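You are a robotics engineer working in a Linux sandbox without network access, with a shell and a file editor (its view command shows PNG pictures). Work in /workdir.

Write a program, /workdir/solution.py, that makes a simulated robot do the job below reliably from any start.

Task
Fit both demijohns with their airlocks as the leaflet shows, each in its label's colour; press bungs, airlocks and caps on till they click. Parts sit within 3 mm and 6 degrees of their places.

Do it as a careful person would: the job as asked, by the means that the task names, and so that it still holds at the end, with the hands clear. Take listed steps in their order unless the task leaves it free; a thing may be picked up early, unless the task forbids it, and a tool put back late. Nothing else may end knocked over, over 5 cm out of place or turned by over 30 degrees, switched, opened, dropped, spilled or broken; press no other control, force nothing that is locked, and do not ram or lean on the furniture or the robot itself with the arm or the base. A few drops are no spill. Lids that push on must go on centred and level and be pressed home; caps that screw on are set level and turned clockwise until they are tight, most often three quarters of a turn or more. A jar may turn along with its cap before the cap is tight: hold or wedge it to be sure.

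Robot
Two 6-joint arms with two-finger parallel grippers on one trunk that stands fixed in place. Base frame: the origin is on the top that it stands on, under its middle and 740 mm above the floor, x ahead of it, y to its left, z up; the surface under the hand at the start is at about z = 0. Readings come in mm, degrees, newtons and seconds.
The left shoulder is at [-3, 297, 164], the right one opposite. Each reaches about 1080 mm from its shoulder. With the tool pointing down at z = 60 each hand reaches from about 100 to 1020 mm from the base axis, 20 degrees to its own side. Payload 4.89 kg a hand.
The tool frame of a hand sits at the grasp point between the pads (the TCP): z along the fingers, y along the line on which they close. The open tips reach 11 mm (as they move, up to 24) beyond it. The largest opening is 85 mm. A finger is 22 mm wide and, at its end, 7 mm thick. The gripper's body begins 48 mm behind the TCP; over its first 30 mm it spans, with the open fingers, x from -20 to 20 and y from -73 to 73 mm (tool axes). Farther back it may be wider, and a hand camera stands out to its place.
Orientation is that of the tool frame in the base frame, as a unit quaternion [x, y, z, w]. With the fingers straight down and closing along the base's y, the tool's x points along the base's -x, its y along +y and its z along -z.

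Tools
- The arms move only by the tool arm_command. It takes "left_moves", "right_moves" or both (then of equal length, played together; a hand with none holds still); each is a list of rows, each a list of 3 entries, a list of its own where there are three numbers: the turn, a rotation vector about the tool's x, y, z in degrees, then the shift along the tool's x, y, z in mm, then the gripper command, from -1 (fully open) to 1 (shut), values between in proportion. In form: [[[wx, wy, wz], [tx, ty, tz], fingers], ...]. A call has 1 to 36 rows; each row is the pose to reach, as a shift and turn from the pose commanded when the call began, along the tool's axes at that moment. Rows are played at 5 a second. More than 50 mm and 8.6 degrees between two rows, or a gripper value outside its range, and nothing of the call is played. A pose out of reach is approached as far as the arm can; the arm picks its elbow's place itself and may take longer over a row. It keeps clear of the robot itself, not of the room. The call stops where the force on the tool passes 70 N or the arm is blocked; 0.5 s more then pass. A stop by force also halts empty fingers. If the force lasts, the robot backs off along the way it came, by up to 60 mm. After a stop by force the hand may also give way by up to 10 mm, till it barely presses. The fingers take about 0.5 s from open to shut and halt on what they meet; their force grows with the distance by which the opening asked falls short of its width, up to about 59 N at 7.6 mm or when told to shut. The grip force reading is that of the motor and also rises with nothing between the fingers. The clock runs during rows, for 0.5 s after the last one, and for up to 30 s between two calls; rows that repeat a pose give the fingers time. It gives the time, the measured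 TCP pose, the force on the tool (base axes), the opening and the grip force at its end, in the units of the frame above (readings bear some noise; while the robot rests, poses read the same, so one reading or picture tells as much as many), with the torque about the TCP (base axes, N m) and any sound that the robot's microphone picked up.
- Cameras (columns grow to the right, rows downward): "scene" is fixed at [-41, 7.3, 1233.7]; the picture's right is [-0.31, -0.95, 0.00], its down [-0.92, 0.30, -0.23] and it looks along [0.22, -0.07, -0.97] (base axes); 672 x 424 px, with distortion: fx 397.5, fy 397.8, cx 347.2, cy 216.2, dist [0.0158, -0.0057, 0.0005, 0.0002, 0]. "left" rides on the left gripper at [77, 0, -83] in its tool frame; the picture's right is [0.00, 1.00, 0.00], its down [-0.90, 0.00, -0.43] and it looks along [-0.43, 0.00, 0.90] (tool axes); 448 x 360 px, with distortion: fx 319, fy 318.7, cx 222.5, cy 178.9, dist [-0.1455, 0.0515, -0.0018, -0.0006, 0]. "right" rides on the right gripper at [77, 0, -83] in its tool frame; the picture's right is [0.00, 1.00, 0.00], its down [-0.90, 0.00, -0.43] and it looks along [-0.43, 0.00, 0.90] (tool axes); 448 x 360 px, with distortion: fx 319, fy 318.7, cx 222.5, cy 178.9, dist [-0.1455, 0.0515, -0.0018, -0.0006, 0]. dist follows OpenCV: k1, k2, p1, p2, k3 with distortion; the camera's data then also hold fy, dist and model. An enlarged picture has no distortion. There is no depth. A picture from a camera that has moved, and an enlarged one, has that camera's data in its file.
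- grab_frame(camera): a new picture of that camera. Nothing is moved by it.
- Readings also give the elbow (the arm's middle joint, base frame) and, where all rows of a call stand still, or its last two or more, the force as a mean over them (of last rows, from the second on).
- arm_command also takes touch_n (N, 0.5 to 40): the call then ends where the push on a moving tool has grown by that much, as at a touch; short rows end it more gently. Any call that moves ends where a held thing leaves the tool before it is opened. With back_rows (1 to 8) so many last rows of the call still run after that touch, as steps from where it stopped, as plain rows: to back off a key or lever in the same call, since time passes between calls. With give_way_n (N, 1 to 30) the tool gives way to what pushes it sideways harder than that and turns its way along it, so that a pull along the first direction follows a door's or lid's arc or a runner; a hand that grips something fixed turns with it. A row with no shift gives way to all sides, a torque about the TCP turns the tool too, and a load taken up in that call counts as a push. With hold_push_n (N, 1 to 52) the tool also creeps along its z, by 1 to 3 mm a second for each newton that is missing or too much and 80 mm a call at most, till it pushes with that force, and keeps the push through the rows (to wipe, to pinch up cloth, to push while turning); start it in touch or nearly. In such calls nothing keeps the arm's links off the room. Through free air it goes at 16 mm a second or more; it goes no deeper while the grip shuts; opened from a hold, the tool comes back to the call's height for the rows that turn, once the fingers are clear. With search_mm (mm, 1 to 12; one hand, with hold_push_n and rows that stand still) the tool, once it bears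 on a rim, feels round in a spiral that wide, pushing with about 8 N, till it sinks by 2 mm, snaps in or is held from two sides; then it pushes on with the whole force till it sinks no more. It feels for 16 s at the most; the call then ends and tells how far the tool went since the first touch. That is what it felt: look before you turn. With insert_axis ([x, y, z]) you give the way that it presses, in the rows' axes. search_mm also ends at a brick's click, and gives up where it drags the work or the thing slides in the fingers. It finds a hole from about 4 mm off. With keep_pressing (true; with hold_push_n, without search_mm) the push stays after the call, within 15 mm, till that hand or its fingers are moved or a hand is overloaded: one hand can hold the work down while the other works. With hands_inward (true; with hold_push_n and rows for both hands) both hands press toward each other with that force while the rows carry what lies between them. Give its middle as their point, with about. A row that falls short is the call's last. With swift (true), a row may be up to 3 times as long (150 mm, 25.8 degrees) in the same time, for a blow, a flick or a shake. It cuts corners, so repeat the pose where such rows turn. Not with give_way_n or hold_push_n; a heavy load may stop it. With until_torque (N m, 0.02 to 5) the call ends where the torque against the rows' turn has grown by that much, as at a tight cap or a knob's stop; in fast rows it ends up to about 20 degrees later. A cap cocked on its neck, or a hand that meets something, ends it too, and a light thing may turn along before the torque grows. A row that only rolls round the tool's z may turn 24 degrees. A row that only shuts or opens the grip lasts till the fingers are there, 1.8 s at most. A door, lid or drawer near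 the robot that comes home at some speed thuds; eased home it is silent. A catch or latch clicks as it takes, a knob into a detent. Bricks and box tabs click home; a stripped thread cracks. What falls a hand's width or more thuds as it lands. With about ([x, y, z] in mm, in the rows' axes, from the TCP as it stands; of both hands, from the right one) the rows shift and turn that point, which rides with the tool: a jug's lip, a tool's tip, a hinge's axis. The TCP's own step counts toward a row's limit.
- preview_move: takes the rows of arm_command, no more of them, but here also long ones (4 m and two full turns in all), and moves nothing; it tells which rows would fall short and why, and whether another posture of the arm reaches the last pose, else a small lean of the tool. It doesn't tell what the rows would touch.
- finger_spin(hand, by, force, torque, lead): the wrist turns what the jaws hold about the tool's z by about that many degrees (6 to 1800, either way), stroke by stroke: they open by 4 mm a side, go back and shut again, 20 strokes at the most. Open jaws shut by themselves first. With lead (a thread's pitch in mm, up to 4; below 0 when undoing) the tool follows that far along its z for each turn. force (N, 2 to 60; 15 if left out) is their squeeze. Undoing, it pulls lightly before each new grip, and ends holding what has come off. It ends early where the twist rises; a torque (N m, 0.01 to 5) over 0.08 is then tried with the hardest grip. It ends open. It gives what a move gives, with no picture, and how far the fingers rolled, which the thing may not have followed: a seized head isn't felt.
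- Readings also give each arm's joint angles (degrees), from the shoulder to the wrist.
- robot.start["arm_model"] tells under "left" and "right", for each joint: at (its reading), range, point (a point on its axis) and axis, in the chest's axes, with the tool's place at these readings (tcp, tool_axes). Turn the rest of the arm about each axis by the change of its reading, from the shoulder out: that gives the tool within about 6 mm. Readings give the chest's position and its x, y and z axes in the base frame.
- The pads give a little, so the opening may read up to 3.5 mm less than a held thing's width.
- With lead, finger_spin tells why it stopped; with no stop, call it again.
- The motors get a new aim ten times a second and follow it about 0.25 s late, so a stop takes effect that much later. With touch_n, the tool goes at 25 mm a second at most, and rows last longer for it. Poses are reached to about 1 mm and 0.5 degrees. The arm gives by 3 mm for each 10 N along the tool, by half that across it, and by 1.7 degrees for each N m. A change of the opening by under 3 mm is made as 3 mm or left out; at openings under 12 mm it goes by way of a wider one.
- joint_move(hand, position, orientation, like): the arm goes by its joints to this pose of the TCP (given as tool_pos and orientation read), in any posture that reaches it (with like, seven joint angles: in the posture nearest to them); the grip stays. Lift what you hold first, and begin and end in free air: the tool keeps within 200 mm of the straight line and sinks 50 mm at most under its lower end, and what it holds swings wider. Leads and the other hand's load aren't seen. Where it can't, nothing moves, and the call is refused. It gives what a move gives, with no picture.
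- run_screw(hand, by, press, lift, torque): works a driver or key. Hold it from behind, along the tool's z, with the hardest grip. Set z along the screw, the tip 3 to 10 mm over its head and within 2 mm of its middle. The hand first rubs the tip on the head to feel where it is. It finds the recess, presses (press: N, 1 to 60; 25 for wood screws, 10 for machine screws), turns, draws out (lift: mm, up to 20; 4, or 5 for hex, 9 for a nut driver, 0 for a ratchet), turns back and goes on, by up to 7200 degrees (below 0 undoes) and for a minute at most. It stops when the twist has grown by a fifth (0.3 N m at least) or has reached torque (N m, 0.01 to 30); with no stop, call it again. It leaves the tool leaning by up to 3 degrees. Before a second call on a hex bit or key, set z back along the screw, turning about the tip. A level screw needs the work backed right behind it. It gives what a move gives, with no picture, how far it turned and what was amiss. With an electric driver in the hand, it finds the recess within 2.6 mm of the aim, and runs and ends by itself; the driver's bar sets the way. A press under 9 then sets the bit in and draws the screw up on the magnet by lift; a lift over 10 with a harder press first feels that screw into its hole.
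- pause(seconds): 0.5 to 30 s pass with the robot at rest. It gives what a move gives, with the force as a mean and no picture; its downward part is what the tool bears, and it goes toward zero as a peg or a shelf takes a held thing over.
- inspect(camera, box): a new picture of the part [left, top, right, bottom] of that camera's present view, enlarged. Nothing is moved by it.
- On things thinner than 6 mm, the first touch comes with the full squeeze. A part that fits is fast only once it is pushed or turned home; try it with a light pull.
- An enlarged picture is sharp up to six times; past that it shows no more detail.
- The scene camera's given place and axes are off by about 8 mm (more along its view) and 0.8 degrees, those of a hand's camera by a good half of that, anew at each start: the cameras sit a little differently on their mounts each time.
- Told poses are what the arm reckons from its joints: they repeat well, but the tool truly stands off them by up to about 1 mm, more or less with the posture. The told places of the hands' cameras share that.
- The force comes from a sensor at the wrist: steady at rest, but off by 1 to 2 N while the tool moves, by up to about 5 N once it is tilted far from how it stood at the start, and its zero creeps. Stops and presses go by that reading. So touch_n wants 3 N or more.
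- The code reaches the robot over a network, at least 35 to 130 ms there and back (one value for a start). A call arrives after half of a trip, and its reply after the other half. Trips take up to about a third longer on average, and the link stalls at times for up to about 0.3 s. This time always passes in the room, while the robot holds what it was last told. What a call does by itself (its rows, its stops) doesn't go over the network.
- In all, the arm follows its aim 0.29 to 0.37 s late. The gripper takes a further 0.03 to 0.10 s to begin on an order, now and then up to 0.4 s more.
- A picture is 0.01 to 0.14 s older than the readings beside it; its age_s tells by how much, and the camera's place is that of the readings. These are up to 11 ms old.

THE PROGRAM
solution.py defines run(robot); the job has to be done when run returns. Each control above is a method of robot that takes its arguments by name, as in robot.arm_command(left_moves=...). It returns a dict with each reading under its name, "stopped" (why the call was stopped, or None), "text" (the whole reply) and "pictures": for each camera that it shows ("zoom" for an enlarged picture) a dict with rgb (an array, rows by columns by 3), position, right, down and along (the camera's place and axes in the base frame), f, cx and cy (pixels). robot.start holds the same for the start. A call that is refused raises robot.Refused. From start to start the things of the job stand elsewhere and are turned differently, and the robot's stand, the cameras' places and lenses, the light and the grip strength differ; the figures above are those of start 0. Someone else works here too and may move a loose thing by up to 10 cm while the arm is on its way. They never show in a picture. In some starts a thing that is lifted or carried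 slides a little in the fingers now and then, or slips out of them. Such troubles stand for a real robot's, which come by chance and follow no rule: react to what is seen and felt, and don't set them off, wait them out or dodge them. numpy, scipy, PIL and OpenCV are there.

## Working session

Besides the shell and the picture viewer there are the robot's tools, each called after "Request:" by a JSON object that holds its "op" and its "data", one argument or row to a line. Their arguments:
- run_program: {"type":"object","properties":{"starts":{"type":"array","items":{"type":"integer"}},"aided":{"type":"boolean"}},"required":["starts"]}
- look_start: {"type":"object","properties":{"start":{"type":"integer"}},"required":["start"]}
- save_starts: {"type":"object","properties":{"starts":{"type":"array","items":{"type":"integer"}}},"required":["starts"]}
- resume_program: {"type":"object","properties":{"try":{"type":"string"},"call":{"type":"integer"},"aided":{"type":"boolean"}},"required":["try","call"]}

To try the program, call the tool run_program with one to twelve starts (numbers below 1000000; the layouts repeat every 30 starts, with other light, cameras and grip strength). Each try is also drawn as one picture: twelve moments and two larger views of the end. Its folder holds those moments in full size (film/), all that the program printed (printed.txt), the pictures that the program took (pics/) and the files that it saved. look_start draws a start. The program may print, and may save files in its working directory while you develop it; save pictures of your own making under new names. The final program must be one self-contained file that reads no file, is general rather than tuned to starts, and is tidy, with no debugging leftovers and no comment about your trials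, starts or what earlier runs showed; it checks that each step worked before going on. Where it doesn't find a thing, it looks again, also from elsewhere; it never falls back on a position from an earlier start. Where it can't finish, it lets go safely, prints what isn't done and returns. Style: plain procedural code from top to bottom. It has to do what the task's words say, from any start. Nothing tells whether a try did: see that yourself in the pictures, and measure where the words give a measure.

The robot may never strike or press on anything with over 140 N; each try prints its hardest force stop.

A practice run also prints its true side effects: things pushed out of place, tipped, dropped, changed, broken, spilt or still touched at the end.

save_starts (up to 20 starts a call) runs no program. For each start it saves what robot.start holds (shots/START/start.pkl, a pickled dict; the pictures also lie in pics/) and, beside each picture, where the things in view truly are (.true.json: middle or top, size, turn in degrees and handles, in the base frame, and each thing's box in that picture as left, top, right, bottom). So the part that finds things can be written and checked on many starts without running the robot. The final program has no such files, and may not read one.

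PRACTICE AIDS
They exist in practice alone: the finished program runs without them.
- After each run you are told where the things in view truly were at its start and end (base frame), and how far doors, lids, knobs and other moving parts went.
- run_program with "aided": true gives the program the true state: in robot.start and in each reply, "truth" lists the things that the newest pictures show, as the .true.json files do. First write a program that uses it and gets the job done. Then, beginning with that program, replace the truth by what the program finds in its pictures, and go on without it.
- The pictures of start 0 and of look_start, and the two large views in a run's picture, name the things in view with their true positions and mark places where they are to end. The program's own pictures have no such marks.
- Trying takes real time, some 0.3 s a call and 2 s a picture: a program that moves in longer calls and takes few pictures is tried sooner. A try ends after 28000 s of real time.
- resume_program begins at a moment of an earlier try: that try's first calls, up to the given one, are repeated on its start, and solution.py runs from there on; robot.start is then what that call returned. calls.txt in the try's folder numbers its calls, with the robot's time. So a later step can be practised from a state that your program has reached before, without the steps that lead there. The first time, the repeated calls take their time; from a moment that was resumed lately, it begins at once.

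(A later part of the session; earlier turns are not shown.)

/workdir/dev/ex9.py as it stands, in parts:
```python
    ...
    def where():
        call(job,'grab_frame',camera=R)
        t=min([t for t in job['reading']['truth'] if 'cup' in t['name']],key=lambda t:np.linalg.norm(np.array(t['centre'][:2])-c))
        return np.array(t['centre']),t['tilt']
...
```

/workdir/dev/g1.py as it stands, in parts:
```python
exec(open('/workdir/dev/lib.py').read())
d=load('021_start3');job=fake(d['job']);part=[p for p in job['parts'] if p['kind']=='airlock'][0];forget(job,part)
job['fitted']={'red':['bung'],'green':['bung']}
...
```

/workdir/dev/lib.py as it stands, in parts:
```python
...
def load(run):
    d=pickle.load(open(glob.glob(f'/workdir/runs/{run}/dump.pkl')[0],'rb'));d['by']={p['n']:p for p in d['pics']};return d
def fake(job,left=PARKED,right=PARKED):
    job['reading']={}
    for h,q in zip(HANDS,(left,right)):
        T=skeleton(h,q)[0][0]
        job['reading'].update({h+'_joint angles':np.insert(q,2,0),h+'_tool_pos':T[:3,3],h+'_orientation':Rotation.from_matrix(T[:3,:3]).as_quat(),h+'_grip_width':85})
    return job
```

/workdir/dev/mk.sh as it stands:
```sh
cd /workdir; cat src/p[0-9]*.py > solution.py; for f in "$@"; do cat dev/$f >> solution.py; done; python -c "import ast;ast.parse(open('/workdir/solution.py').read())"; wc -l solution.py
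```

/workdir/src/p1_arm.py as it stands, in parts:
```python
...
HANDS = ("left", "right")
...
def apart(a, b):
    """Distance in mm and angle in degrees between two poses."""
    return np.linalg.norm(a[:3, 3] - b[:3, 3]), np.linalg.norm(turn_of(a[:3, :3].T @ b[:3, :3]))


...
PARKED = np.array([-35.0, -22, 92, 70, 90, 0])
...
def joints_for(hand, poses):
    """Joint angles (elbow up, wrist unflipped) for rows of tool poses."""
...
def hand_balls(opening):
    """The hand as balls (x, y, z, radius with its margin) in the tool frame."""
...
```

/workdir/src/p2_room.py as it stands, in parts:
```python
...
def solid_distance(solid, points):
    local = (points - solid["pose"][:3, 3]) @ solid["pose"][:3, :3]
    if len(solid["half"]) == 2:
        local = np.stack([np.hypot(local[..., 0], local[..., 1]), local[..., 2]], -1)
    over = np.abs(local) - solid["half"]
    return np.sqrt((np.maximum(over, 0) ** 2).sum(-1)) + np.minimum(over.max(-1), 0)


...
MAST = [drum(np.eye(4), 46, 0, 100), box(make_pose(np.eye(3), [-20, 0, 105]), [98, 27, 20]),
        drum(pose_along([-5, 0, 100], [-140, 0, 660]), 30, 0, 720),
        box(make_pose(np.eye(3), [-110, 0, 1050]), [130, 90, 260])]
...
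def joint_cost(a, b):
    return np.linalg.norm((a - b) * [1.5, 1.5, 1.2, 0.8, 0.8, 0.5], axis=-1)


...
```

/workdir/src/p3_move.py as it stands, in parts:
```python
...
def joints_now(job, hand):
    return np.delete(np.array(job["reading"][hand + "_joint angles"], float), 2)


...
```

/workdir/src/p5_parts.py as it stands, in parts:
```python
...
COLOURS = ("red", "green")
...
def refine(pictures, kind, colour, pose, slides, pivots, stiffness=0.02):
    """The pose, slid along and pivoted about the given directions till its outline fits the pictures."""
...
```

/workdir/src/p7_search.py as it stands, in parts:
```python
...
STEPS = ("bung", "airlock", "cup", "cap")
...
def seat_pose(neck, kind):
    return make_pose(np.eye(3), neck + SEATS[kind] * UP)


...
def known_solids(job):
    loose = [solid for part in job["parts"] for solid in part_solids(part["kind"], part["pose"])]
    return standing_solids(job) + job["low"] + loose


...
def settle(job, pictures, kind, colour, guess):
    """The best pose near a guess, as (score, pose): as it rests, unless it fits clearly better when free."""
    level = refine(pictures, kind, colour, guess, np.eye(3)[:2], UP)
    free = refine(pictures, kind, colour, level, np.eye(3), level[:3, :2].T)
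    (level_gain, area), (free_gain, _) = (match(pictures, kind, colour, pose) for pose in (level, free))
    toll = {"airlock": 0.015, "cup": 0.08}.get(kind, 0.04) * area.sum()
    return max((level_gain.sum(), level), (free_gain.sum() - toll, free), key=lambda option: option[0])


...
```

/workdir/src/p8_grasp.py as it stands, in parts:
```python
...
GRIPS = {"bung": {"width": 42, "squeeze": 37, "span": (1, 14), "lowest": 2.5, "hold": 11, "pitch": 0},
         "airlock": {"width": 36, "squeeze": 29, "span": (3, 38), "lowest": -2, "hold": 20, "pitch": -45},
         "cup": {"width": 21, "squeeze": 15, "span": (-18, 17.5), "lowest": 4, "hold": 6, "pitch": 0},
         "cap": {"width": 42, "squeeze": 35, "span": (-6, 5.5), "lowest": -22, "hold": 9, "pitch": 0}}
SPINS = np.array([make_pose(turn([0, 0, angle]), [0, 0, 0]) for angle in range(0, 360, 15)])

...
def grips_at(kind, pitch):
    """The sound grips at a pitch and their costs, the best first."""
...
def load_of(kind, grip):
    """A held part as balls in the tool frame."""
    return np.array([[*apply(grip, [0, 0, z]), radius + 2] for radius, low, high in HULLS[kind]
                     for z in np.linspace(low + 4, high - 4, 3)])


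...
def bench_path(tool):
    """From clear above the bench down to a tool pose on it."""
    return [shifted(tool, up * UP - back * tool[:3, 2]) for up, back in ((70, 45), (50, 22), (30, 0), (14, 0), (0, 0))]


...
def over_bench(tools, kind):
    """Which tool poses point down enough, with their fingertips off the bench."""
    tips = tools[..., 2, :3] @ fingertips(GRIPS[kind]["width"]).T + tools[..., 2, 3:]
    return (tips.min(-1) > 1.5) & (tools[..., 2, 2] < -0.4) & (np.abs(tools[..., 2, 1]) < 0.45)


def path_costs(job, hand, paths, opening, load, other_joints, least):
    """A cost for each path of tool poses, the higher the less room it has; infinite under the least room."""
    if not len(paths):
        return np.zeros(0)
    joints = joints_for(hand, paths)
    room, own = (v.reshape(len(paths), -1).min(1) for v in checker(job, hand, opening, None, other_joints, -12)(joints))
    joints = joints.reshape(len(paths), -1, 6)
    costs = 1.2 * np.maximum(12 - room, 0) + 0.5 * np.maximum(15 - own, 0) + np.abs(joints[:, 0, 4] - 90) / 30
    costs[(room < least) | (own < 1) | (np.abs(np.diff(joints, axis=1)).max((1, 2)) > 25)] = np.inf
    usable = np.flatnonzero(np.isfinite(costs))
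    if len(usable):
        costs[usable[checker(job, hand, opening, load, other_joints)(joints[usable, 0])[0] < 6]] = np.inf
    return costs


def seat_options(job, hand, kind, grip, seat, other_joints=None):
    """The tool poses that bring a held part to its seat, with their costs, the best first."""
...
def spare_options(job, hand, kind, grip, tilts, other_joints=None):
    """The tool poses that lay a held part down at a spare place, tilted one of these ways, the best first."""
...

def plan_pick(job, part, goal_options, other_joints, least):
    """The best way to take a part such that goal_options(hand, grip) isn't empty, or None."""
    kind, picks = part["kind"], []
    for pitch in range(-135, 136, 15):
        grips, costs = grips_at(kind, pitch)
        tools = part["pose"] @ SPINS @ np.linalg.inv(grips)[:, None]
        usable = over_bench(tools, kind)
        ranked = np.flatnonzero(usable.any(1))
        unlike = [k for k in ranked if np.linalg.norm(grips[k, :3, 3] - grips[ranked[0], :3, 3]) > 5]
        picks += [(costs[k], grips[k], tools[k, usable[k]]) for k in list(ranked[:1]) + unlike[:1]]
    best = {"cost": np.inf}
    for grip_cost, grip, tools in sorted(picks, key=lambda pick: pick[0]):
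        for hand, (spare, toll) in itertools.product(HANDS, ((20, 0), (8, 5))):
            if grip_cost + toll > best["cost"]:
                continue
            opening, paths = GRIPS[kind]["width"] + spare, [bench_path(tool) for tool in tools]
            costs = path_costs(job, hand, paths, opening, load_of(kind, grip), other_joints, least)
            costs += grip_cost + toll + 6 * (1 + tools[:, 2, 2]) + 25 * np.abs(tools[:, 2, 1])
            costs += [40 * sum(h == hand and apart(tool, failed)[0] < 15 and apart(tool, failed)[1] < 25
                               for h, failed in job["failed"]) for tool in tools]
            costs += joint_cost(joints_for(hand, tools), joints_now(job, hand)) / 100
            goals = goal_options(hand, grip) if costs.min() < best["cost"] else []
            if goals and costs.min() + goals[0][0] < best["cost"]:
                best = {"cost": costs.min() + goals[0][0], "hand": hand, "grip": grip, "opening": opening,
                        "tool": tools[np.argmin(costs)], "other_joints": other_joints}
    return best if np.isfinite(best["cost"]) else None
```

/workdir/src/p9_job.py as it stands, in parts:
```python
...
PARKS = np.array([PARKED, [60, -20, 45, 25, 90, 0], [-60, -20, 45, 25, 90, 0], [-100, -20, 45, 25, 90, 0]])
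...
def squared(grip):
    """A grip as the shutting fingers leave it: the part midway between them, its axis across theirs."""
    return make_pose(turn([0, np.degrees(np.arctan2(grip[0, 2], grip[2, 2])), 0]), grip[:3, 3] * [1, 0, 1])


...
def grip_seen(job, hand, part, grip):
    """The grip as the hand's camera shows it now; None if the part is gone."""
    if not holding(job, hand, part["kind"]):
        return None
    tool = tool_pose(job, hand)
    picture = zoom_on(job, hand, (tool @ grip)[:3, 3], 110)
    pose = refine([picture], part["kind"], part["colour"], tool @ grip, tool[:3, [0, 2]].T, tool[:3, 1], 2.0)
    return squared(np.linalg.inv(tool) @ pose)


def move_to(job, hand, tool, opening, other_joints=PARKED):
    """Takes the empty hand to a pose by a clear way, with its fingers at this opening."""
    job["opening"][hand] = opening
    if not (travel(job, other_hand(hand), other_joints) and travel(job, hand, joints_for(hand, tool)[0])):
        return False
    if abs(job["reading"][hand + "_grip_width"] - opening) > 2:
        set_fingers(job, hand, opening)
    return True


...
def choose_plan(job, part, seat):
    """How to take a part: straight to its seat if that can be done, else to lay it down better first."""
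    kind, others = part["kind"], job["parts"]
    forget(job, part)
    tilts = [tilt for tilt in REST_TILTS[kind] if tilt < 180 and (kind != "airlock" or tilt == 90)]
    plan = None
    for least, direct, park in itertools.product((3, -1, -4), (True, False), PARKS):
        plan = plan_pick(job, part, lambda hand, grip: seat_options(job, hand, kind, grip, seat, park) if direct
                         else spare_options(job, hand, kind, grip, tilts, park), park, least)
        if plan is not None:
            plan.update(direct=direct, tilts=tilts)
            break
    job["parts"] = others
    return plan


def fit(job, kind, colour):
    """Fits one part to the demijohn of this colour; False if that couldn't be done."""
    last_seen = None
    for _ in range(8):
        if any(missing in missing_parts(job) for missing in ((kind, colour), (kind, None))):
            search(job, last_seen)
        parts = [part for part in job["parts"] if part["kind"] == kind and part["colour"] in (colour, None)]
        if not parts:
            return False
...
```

```bash
cd /workdir; python - <<'EOF'
import re
s=open('src/p8_grasp.py').read()
i=s.index('def plan_pick')
s=s[:i]+'''def tightness(room):
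    return 1.2 * np.maximum(12 - room, 0) + 4 * np.maximum(2 - room, 0)


def hand_room(tools, opening, solids):
    """The room that the front of the hand has at each of these tool poses."""
    balls = hand_balls(opening)
    points = balls[:, :3] @ tools[:, :3, :3].transpose(0, 2, 1) + tools[:, None, :3, 3]
    room = points[..., 2].min(1) + 8
    for solid in solids:
        near = np.linalg.norm(points - solid["pose"][:3, 3], axis=2) < np.linalg.norm(solid["half"]) + balls[:, 3] + 12
        gaps = np.full(near.shape, 12.0)
        gaps[near] = solid_distance(solid, points[near]) - np.broadcast_to(balls[:, 3], near.shape)[near]
        room = np.minimum(room, gaps.min(1))
    return room


def ways_to_take(job, part):
    """Ways for a hand to take a part, whatever its arm has to do, as (cost, grip, opening, tool), the best first."""
    kind, solids, ways = part["kind"], known_solids(job) + MAST, []
    for pitch in range(-135, 136, 15):
        grips, costs = grips_at(kind, pitch)
        all_tools = part["pose"] @ SPINS[:, None] @ np.linalg.inv(grips)
        for tools, usable in zip(all_tools, over_bench(all_tools, kind)):
            best, rows = (np.inf,), np.flatnonzero(usable)
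            for some, (spare, toll) in itertools.product((rows[:6], rows[6::2]), ((20, 0), (10, 4), (5, 8))):
                if len(some) and costs[some[0]] + toll < best[0]:
                    room = hand_room(tools[some], GRIPS[kind]["width"] + spare, solids)
                    total = np.where(room > LEAST_ROOM, costs[some] + toll + tightness(room), np.inf)
                    k = np.argmin(total)
                    if total[k] < best[0]:
                        best = (total[k], costs[some[k]] + toll, grips[some[k]], GRIPS[kind]["width"] + spare, tools[some[k]])
            if np.isfinite(best[0]):
                awkward = 6 * (1 + best[4][2, 2]) + 25 * abs(best[4][2, 1])
                ways.append((best[0] + awkward, best[1] + awkward) + best[2:])
    return [way[1:] for way in sorted(ways, key=lambda way: way[0])]


def plan_pick(job, kind, ways, goal_options, other_joints):
    """The best of the ways to take a part for which goal_options(hand, grip) isn't empty, or None."""
    best, goals = {"cost": np.inf}, {}
    for (cost, grip, opening, tool), hand in itertools.product(ways, HANDS):
        cost += 40 * sum(h == hand and apart(tool, failed)[0] < 15 and apart(tool, failed)[1] < 25
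                         for h, failed in job["failed"])
        cost += joint_cost(joints_for(hand, tool)[0], joints_now(job, hand)) / 100
        if cost < best["cost"]:
            cost += path_costs(job, hand, [bench_path(tool)], opening, load_of(kind, grip), other_joints, LEAST_ROOM)[0]
        if cost < best["cost"]:
            if (hand, grip.tobytes()) not in goals:
                goals[hand, grip.tobytes()] = min([cost for cost, _ in goal_options(hand, grip)], default=np.inf)
            cost += goals[hand, grip.tobytes()]
        if cost < best["cost"]:
            best = {"cost": cost, "hand": hand, "grip": grip, "opening": opening, "tool": tool,
                    "other_joints": other_joints}
    return best
'''
s=s.replace('costs = 1.2 * np.maximum(12 - room, 0) + 0.5','costs = tightness(room) + 0.5')
s=s.replace('SPINS = np.array','LEAST_ROOM = -4\nSPINS = np.array')
s=s.replace('(np.abs(tools[..., 2, 1]) < 0.45)','(np.abs(tools[..., 2, 1]) < 0.55)')
open('src/p8_grasp.py','w').write(s)
s=open('src/p9_job.py').read()
i=s.index('    plan = None\n    for least');j=s.index('def fit(')
s=s[:i]+'''    ways, plans = ways_to_take(job, part), []
    for park, direct in itertools.product(PARKS, (True, False)):
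        plan = plan_pick(job, kind, ways, lambda hand, grip: seat_options(job, hand, kind, grip, seat, park) if direct
                         else spare_options(job, hand, kind, grip, tilts, park), park)
        plans.append(dict(plan, cost=plan["cost"] + 20 * (not direct) + 8 * (park[0] != PARKED[0]), direct=direct, tilts=tilts))
        if min(plan["cost"] for plan in plans) < 35:
            break
    job["parts"] = others
    plan = min(plans, key=lambda plan: plan["cost"])
    return plan if np.isfinite(plan["cost"]) else None


'''+s[j:]
s=s.replace('''    pose = refine([picture], part["kind"], part["colour"], tool @ grip, tool[:3, [0, 2]].T, tool[:3, 1], 2.0)
    return squared(np.linalg.inv(tool) @ pose)''','''    if part["kind"] == "cup":
        return grip
    pose = refine([picture], part["kind"], part["colour"], tool @ grip, tool[:3, [0, 2]].T, tool[:3, 1], 2.0)
    seen = squared(np.linalg.inv(tool) @ pose)
    distance, angle = apart(seen, grip)
    return seen if distance > 2 or angle > 3 else grip''')
open('src/p9_job.py','w').write(s)
s=open('src/p7_search.py').read()
s=s.replace('''    free = refine(pictures, kind, colour, level, np.eye(3), level[:3, :2].T)
''','''    free = level if kind == "cup" else refine(pictures, kind, colour, level, np.eye(3), level[:3, :2].T)
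''')
open('src/p7_search.py','w').write(s)
EOF
cat > dev/g2.py <<'EOF'
exec(open('/workdir/dev/lib.py').read())
d=load('021_start3');job=fake(d['job'])
job['fitted']={'red':['bung'],'green':['bung']}
for n in (31,35,39,43,47,51,59):
    kind,colour,pose=d['by'][n]['fit'];part={'kind':kind,'colour':colour,'pose':pose};job['parts']=[part]
    job['fitted']={c:list(STEPS[:STEPS.index(kind)]) for c in COLOURS}
    t0=time.time();r=choose_plan(job,part,seat_pose(job['necks'][colour or 'red'],kind))
    print(kind,colour,round(time.time()-t0,1),None if r is None else (r['hand'],round(r['cost'],1),r['direct'],r['grip'][:3,2:].T.ravel(),r['opening'],r['tool'][2,:3],r['other_joints'][0]))
EOF
python dev/g2.py
```

```text
bung green 0.9 ('left', np.float64(6.7), True, array([ 0. ,  0. , -1. , -4.5,  0. , 26. ]), 62, array([ 0.,  0., -1.]), np.float64(-35.0))
airlock red 1.6 ('right', np.float64(38.0), True, array([-1. ,  0. , -0. , 21. ,  0. , 21.5]), 56, array([ 0.1 , -0.33, -0.94]), np.float64(-35.0))
airlock green 0.9 ('right', np.float64(16.8), True, array([-0.97,  0.  ,  0.26, 21.  ,  0.  , 12.5 ]), 56, array([-0.26,  0.  , -0.97]), np.float64(-35.0))
cap red 0.4 ('right', np.float64(1.5), True, array([ 0. ,  0. , -1. ,  0. ,  0. , 18.5]), 62, array([ 0.,  0., -1.]), np.float64(-35.0))
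cap green 0.8 ('right', np.float64(12.1), True, array([-0.5 ,  0.  , -0.87,  7.5 ,  0.  , 20.  ]), 62, array([-0.5 ,  0.  , -0.87]), np.float64(-35.0))
bung red 0.6 ('left', np.float64(8.8), True, array([-0.26,  0.  , -0.97,  7.5 ,  0.  , 26.  ]), 62, array([-0.26,  0.  , -0.97]), np.float64(-35.0))
cup None 0.9 ('left', np.float64(8.8), True, array([ 0.26,  0.  , -0.97, -6.  ,  0.  , 35.  ]), 41, array([ 0.26,  0.  , -0.97]), np.float64(-35.0))
```

```bash
cd /workdir; sh dev/mk.sh tail.py
```

```text
1644 solution.py
```

Request:
{"op": "run_program", "data": {
  "starts": [0,1,2,3,4,5,6,7,8,9,10,11],
  "aided": true
}}

```text
start 0: the program ran to its end; ended at 634 s after 261 calls; force stops 0; side effects: none; picture: runs/022_start0/film.png
truly, at the start (base frame, mm): bubble cup middle [166.0, 84.0, 18.0], turned 65.0 degrees; bubble cup middle [158.0, 203.0, 18.0], turned -47.0 degrees; red bung middle [100.0, 147.0, 15.0], turned -97.0 degrees; red airlock middle [294.0, -396.0, 18.0], turned 118.0 degrees; red airlock cap middle [425.0, -277.0, 6.0], turned -5.0 degrees; green bung middle [281.0, 457.0, 15.0], turned 180.0 degrees; green airlock middle [218.0, -431.0, 18.0], turned 13.0 degrees; green airlock cap middle [452.0, -361.0, 6.0], turned -17.0 degrees; airlock leaflet middle [620.0, 298.0, 133.0], turned -92.0 degrees
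truly, at the end (base frame, mm): bubble cup middle [320.0, 115.0, 241.0], turned 45.0 degrees; bubble cup middle [319.0, -55.0, 241.0], turned 40.0 degrees; red bung middle [320.0, 115.0, 197.0], turned -75.0 degrees; red airlock middle [320.0, 115.0, 229.0], turned -128.0 degrees; red airlock cap middle [320.0, 115.0, 266.0], turned -32.0 degrees; green bung middle [320.0, -55.0, 197.0], turned 179.0 degrees; green airlock middle [320.0, -55.0, 229.0], turned -126.0 degrees; green airlock cap middle [320.0, -55.0, 266.0], turned 18.0 degrees
 hd 0 m [90. 92.] err [ 0. -1.  0.] Ttilt 0 #232 cpu 0.5
[ 564.7]    search missing [] #232 cpu 1.7
[ 564.7]    choose_plan right cost 1.0 direct True grip [ 0.   0.  18.5] pitch 0.0 open 62 lean 0 park -35.0 #232 cpu 0.4
[ 567.9]      still_there True [ 478.8 -301.3    6. ] tilt 0 hd 0 m 0.94/1500 err [-0.2 -1.3  0. ] Ttilt 0 #234 cpu 0.0
[ 573.7]      still_there True [ 479.  -301.4    6. ] tilt 0 hd 0 m 0.93/1482 err [ 0.  -1.4  0. ] Ttilt 0 #236 cpu 0.0
[ 578.2]      grip_seen [ 0.1  0.  18.2] pitch 0.0 -> [ 0.1  0.  18.2] pitch 0.0 w (40.9, 34.4) m 0.92/1376 tilt 0 err [-0.7 -0.4  0.4] Ttilt 0 #239 cpu 0.0
[ 581.7]      grip_seen [ 0.1  0.  18.2] pitch 0.0 -> [ 0.1  0.  18.2] pitch 0.0 w (40.9, 35.0) m 0.85/1374 tilt 0 err [-0.3 -1.   2.8] Ttilt 0 #241 cpu 0.0
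[ 588.6]      lower above 9.3 w 40.9 F [0.5, 0.0, 0.1] #244 cpu 0.0
[ 595.4]      !! call 245 stopped in row 3 (right hand): it sank and bears again, or is held from two sides; the commanded pose is now t []
[ 595.4]      SEARCH clock: 595.4 | left_tool_pos: [389.8, 487.3, 450.7] | left_orientation: [-0.301, 0.954, 0.0, -0.001] | left_contact_force: [0.4, -0.5, -1.3] | left_mean force: [0.28, -0.48, -1.11] | left_wrist_torque: [0.07, 0.04, 0.01] | left_grip_width: 20.0 | left_finger_force: 0.0 | left_joint angles: [-35.0, -22.0, 0.0, 91.9, 69.8, 90.0, 0.0] | left_elbow: [-66.1, 322.9, 558.0] | right_tool_pos: [320.3, -55.7, 288.2] | right_orie
[ 597.4]      grip_seen [ 0.1  0.  18.2] pitch 0.0 -> [ 0.1  0.  18.2] pitch 0.0 w (40.9, 34.8) m 0.86/1375 tilt 0 err [-0.6 -0.5  2.6] Ttilt 0 #247 cpu 0.0
[ 604.3]      lower above 9.3 w 40.9 F [0.5, 0.1, 0.2] #250 cpu 0.0
[ 611.3]      !! call 251 stopped in row 3 (right hand): it sank and bears again, or is held from two sides; the commanded pose is now t []
[ 611.3]      SEARCH clock: 611.3 | left_tool_pos: [389.8, 487.3, 450.6] | left_orientation: [-0.301, 0.954, 0.0, -0.001] | left_contact_force: [0.2, -0.5, -0.6] | left_mean force: [0.32, -0.49, -1.0] | left_wrist_torque: [0.06, 0.02, 0.03] | left_grip_width: 20.0 | left_finger_force: 0.1 | left_joint angles: [-34.9, -22.0, 0.0, 91.9, 69.8, 90.0, 0.0] | left_elbow: [-66.1, 322.9, 558.0] | right_tool_pos: [320.0, -56.4, 288.0] | right_orien
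[ 621.5]      lower above 0.7 w 20.0 F [-1.0, 0.9, 0.9] #256 cpu 0.0
[ 627.5]      !! call 259  ['heard: snap']
[ 629.2]    press_home True #260 cpu 0.0
[ 629.2]  fit === green cap True #260 cpu 2.9
Both demijohns are fitted.
calls 261 pics 74 cpu 29 clock 633.6

start 1: the program ran to its end; ended at 568 s after 251 calls; force stops 0; side effects: none; picture: runs/022_start1/film.png
truly, at the start (base frame, mm): bubble cup middle [216.0, 82.0, 18.0], turned 16.0 degrees; bubble cup middle [227.0, -29.0, 18.0], turned 83.0 degrees; red bung middle [426.0, 292.0, 15.0], turned -123.0 degrees; red airlock middle [307.0, -411.0, 18.0], turned 153.0 degrees; red airlock cap middle [207.0, -178.0, 6.0], turned -140.0 degrees; green bung middle [422.0, 190.0, 15.0], turned -153.0 degrees; green airlock middle [398.0, -244.0, 39.0], turned -117.0 degrees; green airlock cap middle [108.0, -197.0, 6.0], turned -59.0 degrees; airlock leaflet middle [621.0, 203.0, 133.0], turned -96.0 degrees; bung block middle [310.0, 190.0, 10.0], turned -90.0 degrees; airlock block middle [310.0, -330.0, 14.0], turned -90.0 degrees
truly, at the end (base frame, mm): bubble cup middle [321.0, -155.0, 241.0], turned -15.0 degrees; bubble cup middle [320.0, 15.0, 241.0], turned 81.0 degrees; red bung middle [320.0, 15.0, 197.0], turned -165.0 degrees; red airlock middle [320.0, 15.0, 229.0], turned 151.0 degrees; red airlock cap middle [320.0, 15.0, 266.0], turned -74.0 degrees; green bung middle [320.0, -155.0, 197.0], turned 178.0 degrees; green airlock middle [320.0, -155.0, 229.0], turned -94.0 degrees; green airlock cap middle [320.0, -155.0, 266.0], turned -72.0 degrees
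.7  0.  -0. ] err [ 0.3 -0.1  0. ] Ttilt 0 #202 cpu 0.1
[ 475.4]      lower above -0.8 w 0.0 F [-0.4, 0.0, 1.2] #205 cpu 0.0
[ 481.3]        circles_centre [ 320.4 -154.6  268. ] d [-0.2  0.5  0. ] plain 0.46 r15 #209 cpu 0.1
[ 481.3]        circles_centre [ 321.3 -154.8  259. ] d [ 0.9 -0.2  0. ] plain 0.59 r9.3 #209 cpu 0.0
[ 481.3]      cup_offset [ 0.9 -0.2 -0. ] err [ 0.5 -0.3  0. ] Ttilt 0 #209 cpu 0.1
[ 481.3]    centre_cup True #209 cpu 0.3
[ 481.3]  fit === green cup True #209 cpu 2.0
[ 481.3]  fit > red cap
[ 481.3]    choose_plan right cost 11.2 direct True grip [ 3.  0. 20.] pitch -15.0 open 62 lean 15 park -35.0 #209 cpu 1.3
[ 486.5]      still_there True [ 207.8 -177.7    6. ] tilt 0 hd 0 m 0.95/1526 err [0.8 0.3 0. ] Ttilt 0 #211 cpu 0.0
[ 492.1]      still_there True [ 207.7 -177.7    6. ] tilt 0 hd 0 m 0.94/1329 err [0.7 0.3 0. ] Ttilt 0 #213 cpu 0.0
[ 496.3]      grip_seen [ 3.3 -0.  20. ] pitch -15.0 -> [ 3.3 -0.  20. ] pitch -15.0 w (41.1, 26.8) m 0.91/1241 tilt 0 err [ 0.5 -0.2 -0.3] Ttilt 0 #216 cpu 0.0
[ 500.4]      grip_seen [ 3.3 -0.  20. ] pitch -15.0 -> [ 3.3 -0.  20. ] pitch -15.0 w (41.1, 27.5) m 0.93/1241 tilt 0 err [ 0.1 -0.1  0.2] Ttilt 0 #218 cpu 0.0
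[ 507.4]      lower above 1.2 w 41.1 F [0.2, 0.9, 2.1] #221 cpu 0.0
[ 517.4]      lower above 0.7 w 20.3 F [0.5, 0.5, 1.5] #226 cpu 0.0
[ 523.0]      !! call 229  ['heard: snap']
[ 524.7]    press_home True #230 cpu 0.0
[ 524.7]  fit === red cap True #230 cpu 1.7
[ 524.7]  fit > green cap
[ 524.7]    choose_plan right cost 7.1 direct True grip [-3.  0. 20.] pitch 15.0 open 62 lean 15 park -35.0 #230 cpu 0.7
[ 528.6]      still_there True [ 107.5 -196.5    6. ] tilt 0 hd 0 m 0.83/1462 err [-0.5  0.5  0. ] Ttilt 0 #232 cpu 0.0
[ 534.2]      still_there True [ 107.5 -196.4    6. ] tilt 0 hd 0 m 0.86/1569 err [-0.5  0.6  0. ] Ttilt 0 #234 cpu 0.0
[ 538.4]      grip_seen [-3.9  0.  19.9] pitch 15.3 -> [-3.9  0.  19.9] pitch 15.3 w (40.8, 27.2) m 0.87/1477 tilt 0 err [0.5 0.4 0.4] Ttilt 0 #237 cpu 0.0
[ 541.9]      grip_seen [-3.9  0.  19.9] pitch 15.3 -> [-3.9  0.  19.9] pitch 15.3 w (40.8, 26.9) m 0.89/1478 tilt 0 err [-0.6 -0.4  0.9] Ttilt 1 #239 cpu 0.0
[ 549.0]      lower above 1.7 w 40.8 F [-1.2, -0.9, 1.4] #242 cpu 0.0
[ 559.0]      lower above 0.7 w 20.0 F [0.0, 0.2, 1.4] #247 cpu 0.0
[ 562.8]      !! call 249  ['heard: snap']
[ 564.7]    press_home True #250 cpu 0.0
[ 564.7]  fit === green cap True #250 cpu 1.0
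Both demijohns are fitted.
calls 251 pics 70 cpu 34 clock 567.8

start 2: the program ran to its end; ended at 538 s after 234 calls; force stops 0; side effects: none; picture: runs/022_start2/film.png
truly, at the start (base frame, mm): bubble cup middle [360.0, 214.0, 18.0], turned 176.0 degrees; bubble cup middle [400.0, 374.0, 18.0], turned 106.0 degrees; red bung middle [326.0, 481.0, 15.0], turned -127.0 degrees; red airlock cap middle [209.0, -410.0, 6.0], turned 117.0 degrees; green bung middle [275.0, 215.0, 16.0], turned 113.0 degrees; green airlock middle [202.0, -83.0, 18.0], turned 143.0 degrees; green airlock cap middle [200.0, -201.0, 6.0], turned 86.0 degrees; airlock leaflet middle [618.0, 304.0, 133.0], turned -103.0 degrees; airlock block middle [310.0, -230.0, 14.0], turned -90.0 degrees; bung block middle [310.0, 290.0, 10.0], turned -90.0 degrees
truly, at the end (base frame, mm): bubble cup middle [321.0, 114.0, 241.0], turned 168.0 degrees; bubble cup middle [320.0, -56.0, 241.0], turned 60.0 degrees; red bung middle [320.0, 115.0, 197.0], turned 172.0 degrees; red airlock middle [320.0, 115.0, 229.0], turned -126.0 degrees; red airlock cap middle [320.0, 115.0, 266.0], turned -12.0 degrees; green bung middle [320.0, -55.0, 197.0], turned 127.0 degrees; green airlock middle [320.0, -55.0, 229.0], turned -151.0 degrees; green airlock cap middle [320.0, -55.0, 266.0], turned 97.0 degrees
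 30.5) m 0.90/392 tilt 0 err [-0.4  0.6  1.4] Ttilt 0 #183 cpu 0.0
[ 429.9]      lower above -0.2 w 20.4 F [0.1, -0.4, 1.6] #186 cpu 0.0
[ 437.0]        circles_centre [319.4 -54.2 268. ] d [ 0.1 -0.2  0. ] plain 0.47 r15 #190 cpu 0.1
[ 437.0]        circles_centre [318.8 -54.7 259. ] d [-0.6 -0.5  0. ] plain 0.56 r9.3 #190 cpu 0.0
[ 437.0]      cup_offset [-0.6 -0.5 -0. ] err [-1.3  1.5  0. ] Ttilt 0 #190 cpu 0.1
[ 437.0]    centre_cup True #190 cpu 0.1
[ 437.0]  fit === green cup True #190 cpu 1.1
[ 437.0]  fit > red cap
[ 437.0]    choose_plan right cost 12.0 direct True grip [ 7.5  0.  20. ] pitch -30.0 open 62 lean 30 park -35.0 #190 cpu 0.8
[ 447.6]      still_there True [ 208.7 -410.9    6. ] tilt 0 hd 0 m 0.94/1575 err [-0.3 -0.9  0. ] Ttilt 0 #193 cpu 0.0
[ 453.1]      still_there True [ 208.2 -410.9    6. ] tilt 0 hd 0 m 0.94/1120 err [-0.8 -0.9  0. ] Ttilt 0 #195 cpu 0.0
[ 457.5]      grip_seen [ 7.3 -0.  21. ] pitch -30.2 -> [ 7.3 -0.  21. ] pitch -30.2 w (40.8, 31.2) m 0.99/1046 tilt 0 err [-1.   0.3 -0.1] Ttilt 0 #198 cpu 0.0
[ 465.4]      grip_seen [ 7.3 -0.  21. ] pitch -30.2 -> [ 7.3 -0.  21. ] pitch -30.2 w (40.8, 31.3) m 0.96/1048 tilt 0 err [ 0.3  1.2 -0.6] Ttilt 0 #200 cpu 0.0
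[ 472.6]      lower above 0.8 w 40.8 F [-0.6, -1.5, 2.1] #203 cpu 0.0
[ 483.1]      lower above 0.8 w 20.0 F [0.3, -0.1, 1.2] #208 cpu 0.0
[ 488.8]      !! call 211  ['heard: snap']
[ 490.4]    press_home True #212 cpu 0.1
[ 490.4]  fit === red cap True #212 cpu 1.1
[ 490.4]  fit > green cap
[ 490.4]    choose_plan right cost 7.4 direct True grip [ 0.   0.  18.5] pitch 0.0 open 62 lean 0 park -35.0 #212 cpu 1.1
[ 495.6]      still_there True [ 200.7 -200.8    6. ] tilt 0 hd 0 m 0.90/1507 err [0.7 0.2 0. ] Ttilt 0 #214 cpu 0.0
[ 501.2]      still_there True [ 200.7 -200.8    6. ] tilt 0 hd 0 m 0.89/1474 err [0.7 0.2 0. ] Ttilt 0 #216 cpu 0.0
[ 506.1]      grip_seen [ 0.  0. 18.] pitch 0.1 -> [ 0.  0. 18.] pitch 0.1 w (41.6, 41.2) m 0.90/1386 tilt 0 err [ 1.3  0.  -0.1] Ttilt 0 #219 cpu 0.0
[ 509.6]      grip_seen [ 0.  0. 18.] pitch 0.1 -> [ 0.  0. 18.] pitch 0.1 w (41.6, 41.7) m 0.92/1384 tilt 0 err [ 1.3  0.6 -0.2] Ttilt 0 #221 cpu 0.0
[ 516.7]      lower above 2.6 w 41.6 F [3.1, -0.6, 0.5] #224 cpu 0.0
[ 526.5]      lower above 0.8 w 20.4 F [0.6, -0.3, 1.0] #229 cpu 0.0
[ 532.2]      !! call 232  ['heard: snap']
[ 533.9]    press_home True #233 cpu 0.0
[ 533.9]  fit === green cap True #233 cpu 1.5
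Both demijohns are fitted.
calls 234 pics 68 cpu 31 clock 537.6

start 3: the program ran to its end; ended at 581 s after 250 calls; force stops 0; side effects: none; picture: runs/022_start3/film.png
truly, at the start (base frame, mm): bubble cup middle [177.0, 234.0, 18.0], turned -120.0 degrees; bubble cup middle [168.0, 77.0, 18.0], turned 132.0 degrees; red bung middle [256.0, 427.0, 15.0], turned 114.0 degrees; red airlock middle [383.0, -160.0, 21.0], turned -138.0 degrees; red airlock cap middle [378.0, -372.0, 6.0], turned 165.0 degrees; green bung middle [210.0, 161.0, 15.0], turned -8.0 degrees; green airlock middle [201.0, -11.0, 18.0], turned -15.0 degrees; green airlock cap middle [203.0, -373.0, 6.0], turned 53.0 degrees; airlock leaflet middle [601.0, 317.0, 133.0], turned -69.0 degrees; airlock block middle [310.0, -230.0, 14.0], turned -90.0 degrees; bung block middle [310.0, 290.0, 10.0], turned -90.0 degrees
truly, at the end (base frame, mm): bubble cup middle [320.0, -55.0, 241.0], turned -24.0 degrees; bubble cup middle [320.0, 115.0, 241.0], turned 118.0 degrees; red bung middle [320.0, 115.0, 197.0], turned 45.0 degrees; red airlock middle [320.0, 115.0, 229.0], turned -79.0 degrees; red airlock cap middle [320.0, 115.0, 266.0], turned -122.0 degrees; green bung middle [320.0, -55.0, 197.0], turned -75.0 degrees; green airlock middle [320.0, -55.0, 229.0], turned -45.0 degrees; green airlock cap middle [320.0, -55.0, 266.0], turned -115.0 degrees
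   0.  18.5] pitch 0.0 open 62 lean 0 park -35.0 #206 cpu 0.4
[ 481.7]      still_there True [ 378.4 -371.6    6. ] tilt 0 hd 0 m 0.94/1504 err [0.4 0.4 0. ] Ttilt 0 #209 cpu 0.0
[ 487.4]      still_there True [ 378.9 -371.6    6. ] tilt 0 hd 0 m 0.94/1476 err [0.9 0.4 0. ] Ttilt 0 #211 cpu 0.0
[ 491.7]      grip_seen [-0.6  0.  18.8] pitch 0.1 -> [-0.6  0.  18.8] pitch 0.1 w (41.6, 27.4) m 0.92/1394 tilt 1 err [1.6 0.1 0.4] Ttilt 1 #214 cpu 0.0
[ 496.0]      grip_seen [-0.6  0.  18.8] pitch 0.1 -> [-0.6  0.  18.8] pitch 0.1 w (41.6, 27.2) m 0.93/1393 tilt 0 err [0.9 0.9 0.2] Ttilt 0 #216 cpu 0.0
[ 503.2]      lower above 1.5 w 41.6 F [-0.8, 0.4, 1.1] #219 cpu 0.0
[ 513.1]      lower above 1.3 w 19.6 F [0.3, 0.8, 1.3] #224 cpu 0.0
[ 517.0]      !! call 226  ['heard: snap']
[ 518.8]    press_home True #227 cpu 0.0
[ 518.8]  fit === red cap True #227 cpu 0.7
[ 518.8]  fit > green cap
[ 518.8]    choose_plan right cost 12.6 direct True grip [ 7.5  0.  20. ] pitch -30.0 open 62 lean 30 park -35.0 #227 cpu 0.8
[ 527.2]      still_there True [ 202.9 -374.3    6. ] tilt 0 hd 0 m 0.93/1578 err [-0.1 -1.3  0. ] Ttilt 0 #229 cpu 0.0
[ 532.7]      still_there True [ 201.1 -374.5    6. ] tilt 0 hd 0 m 0.95/1128 err [-1.9 -1.5  0. ] Ttilt 0 #231 cpu 0.0
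[ 537.1]      grip_seen [ 6.1  0.  20.6] pitch -29.8 -> [ 6.1  0.  20.6] pitch -29.8 w (41.6, 26.9) m 0.99/1066 tilt 1 err [-2.5 -0.3  0.2] Ttilt 1 #234 cpu 0.0
[ 544.7]      grip_seen [ 6.1  0.  20.6] pitch -29.8 -> [ 6.1  0.  20.6] pitch -29.8 w (41.6, 26.8) m 0.94/1069 tilt 0 err [ 2.1  1.  -0.3] Ttilt 0 #236 cpu 0.0
[ 551.5]      lower above 7.0 w 41.6 F [-0.4, 0.5, -0.9] #239 cpu 0.0
[ 559.1]      !! call 240 stopped in row 3 (right hand): it sank and bears again, or is held from two sides; the commanded pose is now t []
[ 559.1]      SEARCH clock: 559.1 | left_tool_pos: [390.6, 487.4, 449.3] | left_orientation: [-0.3, 0.954, 0.0, 0.001] | left_contact_force: [-0.2, -0.7, 0.3] | left_mean force: [-0.28, -0.46, 0.25] | left_wrist_torque: [0.09, -0.03, 0.02] | left_grip_width: 85.2 | left_finger_force: 0.1 | left_joint angles: [-35.0, -22.1, 0.0, 92.2, 70.2, 90.0, -0.1] | left_elbow: [-67.1, 323.0, 557.9] | right_tool_pos: [317.0, -57.5, 288.0] | right_orien
[ 569.8]      lower above 1.3 w 20.4 F [-0.5, 0.4, 1.1] #245 cpu 0.0
[ 575.6]      !! call 248  ['heard: snap']
[ 577.4]    press_home True #249 cpu 0.0
[ 577.4]  fit === green cap True #249 cpu 1.2
Both demijohns are fitted.
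calls 250 pics 69 cpu 29 clock 581.1

start 4: the program ran to its end; ended at 626 s after 279 calls; force stops 0; side effects: none; picture: runs/022_start4/film.png
truly, at the start (base frame, mm): bubble cup middle [186.0, 213.0, 18.0], turned 138.0 degrees; bubble cup middle [453.0, 261.0, 18.0], turned -94.0 degrees; red bung middle [409.0, 430.0, 15.0], turned 78.0 degrees; red airlock middle [449.0, -174.0, 18.0], turned -19.0 degrees; red airlock cap middle [318.0, -323.0, 6.0], turned -140.0 degrees; green bung middle [272.0, 393.0, 15.0], turned -16.0 degrees; airlock leaflet middle [586.0, 306.0, 133.0], turned -91.0 degrees; airlock block middle [310.0, -230.0, 14.0], turned -90.0 degrees; bung block middle [310.0, 290.0, 10.0], turned -90.0 degrees
truly, at the end (base frame, mm): bubble cup middle [320.0, 115.0, 241.0], turned 138.0 degrees; bubble cup middle [453.0, 261.0, 18.0], turned -94.0 degrees; red bung middle [320.0, 115.0, 197.0], turned 30.0 degrees; red airlock middle [320.0, 115.0, 229.0], turned -97.0 degrees; red airlock cap middle [320.0, 115.0, 266.0], turned -106.0 degrees; green bung middle [320.0, -55.0, 197.0], turned 15.0 degrees; green airlock middle [341.0, -161.0, 18.0], turned 88.0 degrees; green airlock cap middle [196.0, -77.0, 6.0], turned 31.0 degrees
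direct True grip [-6.  0. 35.] pitch 15.0 open 41 lean 15 park -35.0 #235 cpu 1.0
[ 539.7]      still_there True [185.7 212.6  18. ] tilt 0 hd 0 m 1.01/419 err [-0.3 -0.4  0. ] Ttilt 0 #237 cpu 0.0
[ 545.5]      still_there True [185.6 212.8  18. ] tilt 0 hd 0 m 1.01/497 err [-0.4 -0.2  0. ] Ttilt 0 #239 cpu 0.0
[ 549.8]      grip_seen [-6.1  0.  35.1] pitch 14.9 -> [-6.1  0.  35.1] pitch 14.9 w (20.5, 28.9) m 0.98/445 tilt 0 err [-0.5  0.4  0. ] Ttilt 0 #242 cpu 0.0
[ 553.2]      grip_seen [-6.1  0.  35.1] pitch 14.9 -> [-6.1  0.  35.1] pitch 14.9 w (20.5, 28.5) m 1.08/443 tilt 0 err [-0.6  0.4 -0.4] Ttilt 0 #244 cpu 0.0
[ 560.7]      lower above -0.1 w 20.5 F [1.5, -1.3, 2.1] #247 cpu 0.0
[ 566.1]        circles_centre [319.7 114.7 268. ] d [0.2 0.  0. ] plain 0.41 r15 #251 cpu 0.1
[ 566.1]        circles_centre [321.  115.8 259. ] d [1.3 1.1 0. ] plain 0.66 r9.3 #251 cpu 0.0
[ 566.1]      cup_offset [ 1.3  1.1 -0. ] err [-0.2 -0.2  0. ] Ttilt 0 #251 cpu 0.2
[ 574.4]      lower above -0.4 w 0.0 F [0.4, -0.8, 1.2] #254 cpu 0.0
[ 580.3]        circles_centre [319.5 115.  268. ] d [0.  0.3 0. ] plain 0.40 r15 #258 cpu 0.1
[ 580.3]        circles_centre [319.6 115.3 259. ] d [0.1 0.3 0. ] plain 0.67 r9.3 #258 cpu 0.0
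[ 580.3]      cup_offset [ 0.1  0.3 -0. ] err [-0.4  0.   0. ] Ttilt 0 #258 cpu 0.1
[ 580.3]    centre_cup True #258 cpu 0.3
[ 580.3]  fit === red cup True #258 cpu 1.9
[ 580.3]  fit > red cap
[ 580.3]    choose_plan left cost 1.7 direct True grip [ 0.   0.  18.5] pitch 0.0 open 62 lean 0 park -35.0 #258 cpu 0.7
[ 585.6]      still_there True [ 318.3 -324.     6. ] tilt 0 hd 0 m 0.87/1498 err [ 0.3 -1.   0. ] Ttilt 0 #260 cpu 0.0
[ 591.2]      still_there True [ 318.2 -323.1    6. ] tilt 0 hd 0 m 0.88/1501 err [ 0.2 -0.1  0. ] Ttilt 0 #262 cpu 0.0
[ 595.9]      grip_seen [ 0.6 -0.  19. ] pitch 0.0 -> [ 0.6 -0.  19. ] pitch 0.0 w (41.2, 28.5) m 0.89/1396 tilt 0 err [-1.1  0.6 -0. ] Ttilt 0 #265 cpu 0.0
[ 600.0]      grip_seen [ 0.6 -0.  19. ] pitch 0.0 -> [ 0.6 -0.  19. ] pitch 0.0 w (41.2, 28.6) m 0.89/1396 tilt 0 err [-0.8 -0.1  0.4] Ttilt 0 #267 cpu 0.0
[ 607.2]      lower above 2.0 w 41.2 F [0.4, -0.6, 1.6] #270 cpu 0.0
[ 617.3]      lower above 1.1 w 20.1 F [0.1, -0.8, 1.5] #275 cpu 0.0
[ 621.2]      !! call 277  ['heard: snap']
[ 622.9]    press_home True #278 cpu 0.0
[ 622.9]  fit === red cap True #278 cpu 0.9
Not done: airlock on the green demijohn, cup on the green demijohn, cap on the green demijohn
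calls 279 pics 98 cpu 50 clock 626.3

start 5: the program ran to its end; ended at 675 s after 308 calls; force stops 0; side effects: none; picture: runs/022_start5/film.png
truly, at the start (base frame, mm): bubble cup middle [250.0, 384.0, 18.0], turned -176.0 degrees; bubble cup middle [230.0, 427.0, 18.0], turned 51.0 degrees; red bung middle [441.0, 244.0, 15.0], turned -108.0 degrees; red airlock middle [206.0, -330.0, 18.0], turned 49.0 degrees; red airlock cap middle [438.0, -46.0, 6.0], turned 53.0 degrees; green bung middle [468.0, 36.0, 15.0], turned -158.0 degrees; green airlock middle [313.0, -339.0, 18.0], turned 133.0 degrees; airlock leaflet middle [659.0, 313.0, 133.0], turned -81.0 degrees; airlock block middle [310.0, -230.0, 14.0], turned -90.0 degrees
truly, at the end (base frame, mm): bubble cup middle [320.0, 115.0, 241.0], turned 124.0 degrees; bubble cup middle [320.0, -55.0, 241.0], turned -173.0 degrees; red bung middle [320.0, 115.0, 197.0], turned -105.0 degrees; red airlock middle [320.0, 115.0, 229.0], turned -120.0 degrees; red airlock cap middle [320.0, 115.0, 266.0], turned 51.0 degrees; green bung middle [320.0, -55.0, 197.0], turned -155.0 degrees; green airlock middle [320.0, -55.0, 229.0], turned -61.0 degrees; green airlock cap middle [320.0, -55.0, 266.0], turned 41.0 degrees
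 0.6 -0.1  0. ] Ttilt 0 #265 cpu 0.0
[ 588.1]      still_there True [439.3 -45.6   6. ] tilt 0 hd 0 m 0.92/1530 err [1.3 0.4 0. ] Ttilt 0 #267 cpu 0.0
[ 593.4]      grip_seen [-4.2 -0.  18.6] pitch 0.0 -> [-4.2 -0.  18.6] pitch 0.0 w (41.1, 35.3) m 0.90/1438 tilt 0 err [ 0.6  0.5 -0.3] Ttilt 0 #270 cpu 0.0
[ 596.5]      grip_seen [-4.2 -0.  18.6] pitch 0.0 -> [-4.2 -0.  18.6] pitch 0.0 w (41.1, 34.6) m 0.87/1435 tilt 0 err [-0.1  1.2 -0.8] Ttilt 0 #272 cpu 0.0
[ 603.3]      lower above 5.0 w 41.1 F [0.5, 0.1, 0.3] #275 cpu 0.0
[ 609.0]      !! call 276 stopped in row 3 (left hand): it sank and bears again, or is held from two sides; the commanded pose is now th []
[ 609.0]      SEARCH clock: 609.0 | left_tool_pos: [323.3, 119.4, 285.7] | left_orientation: [0.927, 0.375, -0.001, 0.004] | left_contact_force: [0.7, -1.7, 2.2] | left_mean force: [1.74, 1.61, 8.36] | left_wrist_torque: [-0.03, -0.01, 0.0] | left_grip_width: 41.1 | left_finger_force: 35.6 | left_joint angles: [29.0, -15.6, 0.0, 112.4, 97.0, 89.6, -107.0] | left_elbow: [-44.2, 469.0, 573.0] | right_tool_pos: [388.5, -487.7, 448.6] | right_
[ 618.7]      lower above 1.1 w 20.4 F [1.0, 0.1, 3.0] #281 cpu 0.0
[ 624.4]      !! call 284  ['heard: snap']
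[ 626.1]    press_home True #285 cpu 0.0
[ 626.1]  fit === red cap True #285 cpu 1.3
[ 626.1]  fit > green cap
[ 626.1]    choose_plan left cost 1.5 direct True grip [ 0.   0.  18.5] pitch 0.0 open 62 lean 0 park -35.0 #285 cpu 1.3
[ 633.4]      still_there True [200.5  54.1   6. ] tilt 0 hd 0 m 0.90/1487 err [0.5 1.1 0. ] Ttilt 0 #287 cpu 0.0
[ 639.0]      still_there True [199.7  54.4   6. ] tilt 0 hd 0 m 0.90/1510 err [-0.3  1.4  0. ] Ttilt 0 #289 cpu 0.0
[ 643.3]      grip_seen [ 1.3 -0.  18.7] pitch -0.1 -> [ 1.3 -0.  18.7] pitch -0.1 w (40.8, 34.2) m 0.93/1396 tilt 0 err [ 0.3  0.7 -0.6] Ttilt 0 #292 cpu 0.0
[ 647.0]      grip_seen [ 1.3 -0.  18.7] pitch -0.1 -> [ 1.8  0.  20.2] pitch -4.4 w (40.8, 34.6) m 0.91/1360 tilt 4 err [-0.6  0.2  1.3] Ttilt 0 #294 cpu 0.0
[ 648.6]      grip_seen [ 1.8  0.  20.2] pitch -4.4 -> [ 1.8  0.  20.2] pitch -4.4 w (40.8, 35.3) m 0.90/1362 tilt 0 err [-0.4  0.7  1.1] Ttilt 4 #296 cpu 0.0
[ 655.6]      lower above 3.0 w 40.8 F [0.1, -0.4, 1.3] #299 cpu 0.0
[ 665.3]      lower above 1.1 w 20.1 F [1.3, -1.2, 2.3] #304 cpu 0.0
[ 669.1]      !! call 306  ['heard: snap']
[ 670.9]    press_home True #307 cpu 0.0
[ 670.9]  fit === green cap True #307 cpu 1.7
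Both demijohns are fitted.
calls 308 pics 99 cpu 39 clock 675.2

start 6: the program ran to its end; ended at 558 s after 242 calls; force stops 0; side effects: none; picture: runs/022_start6/film.png
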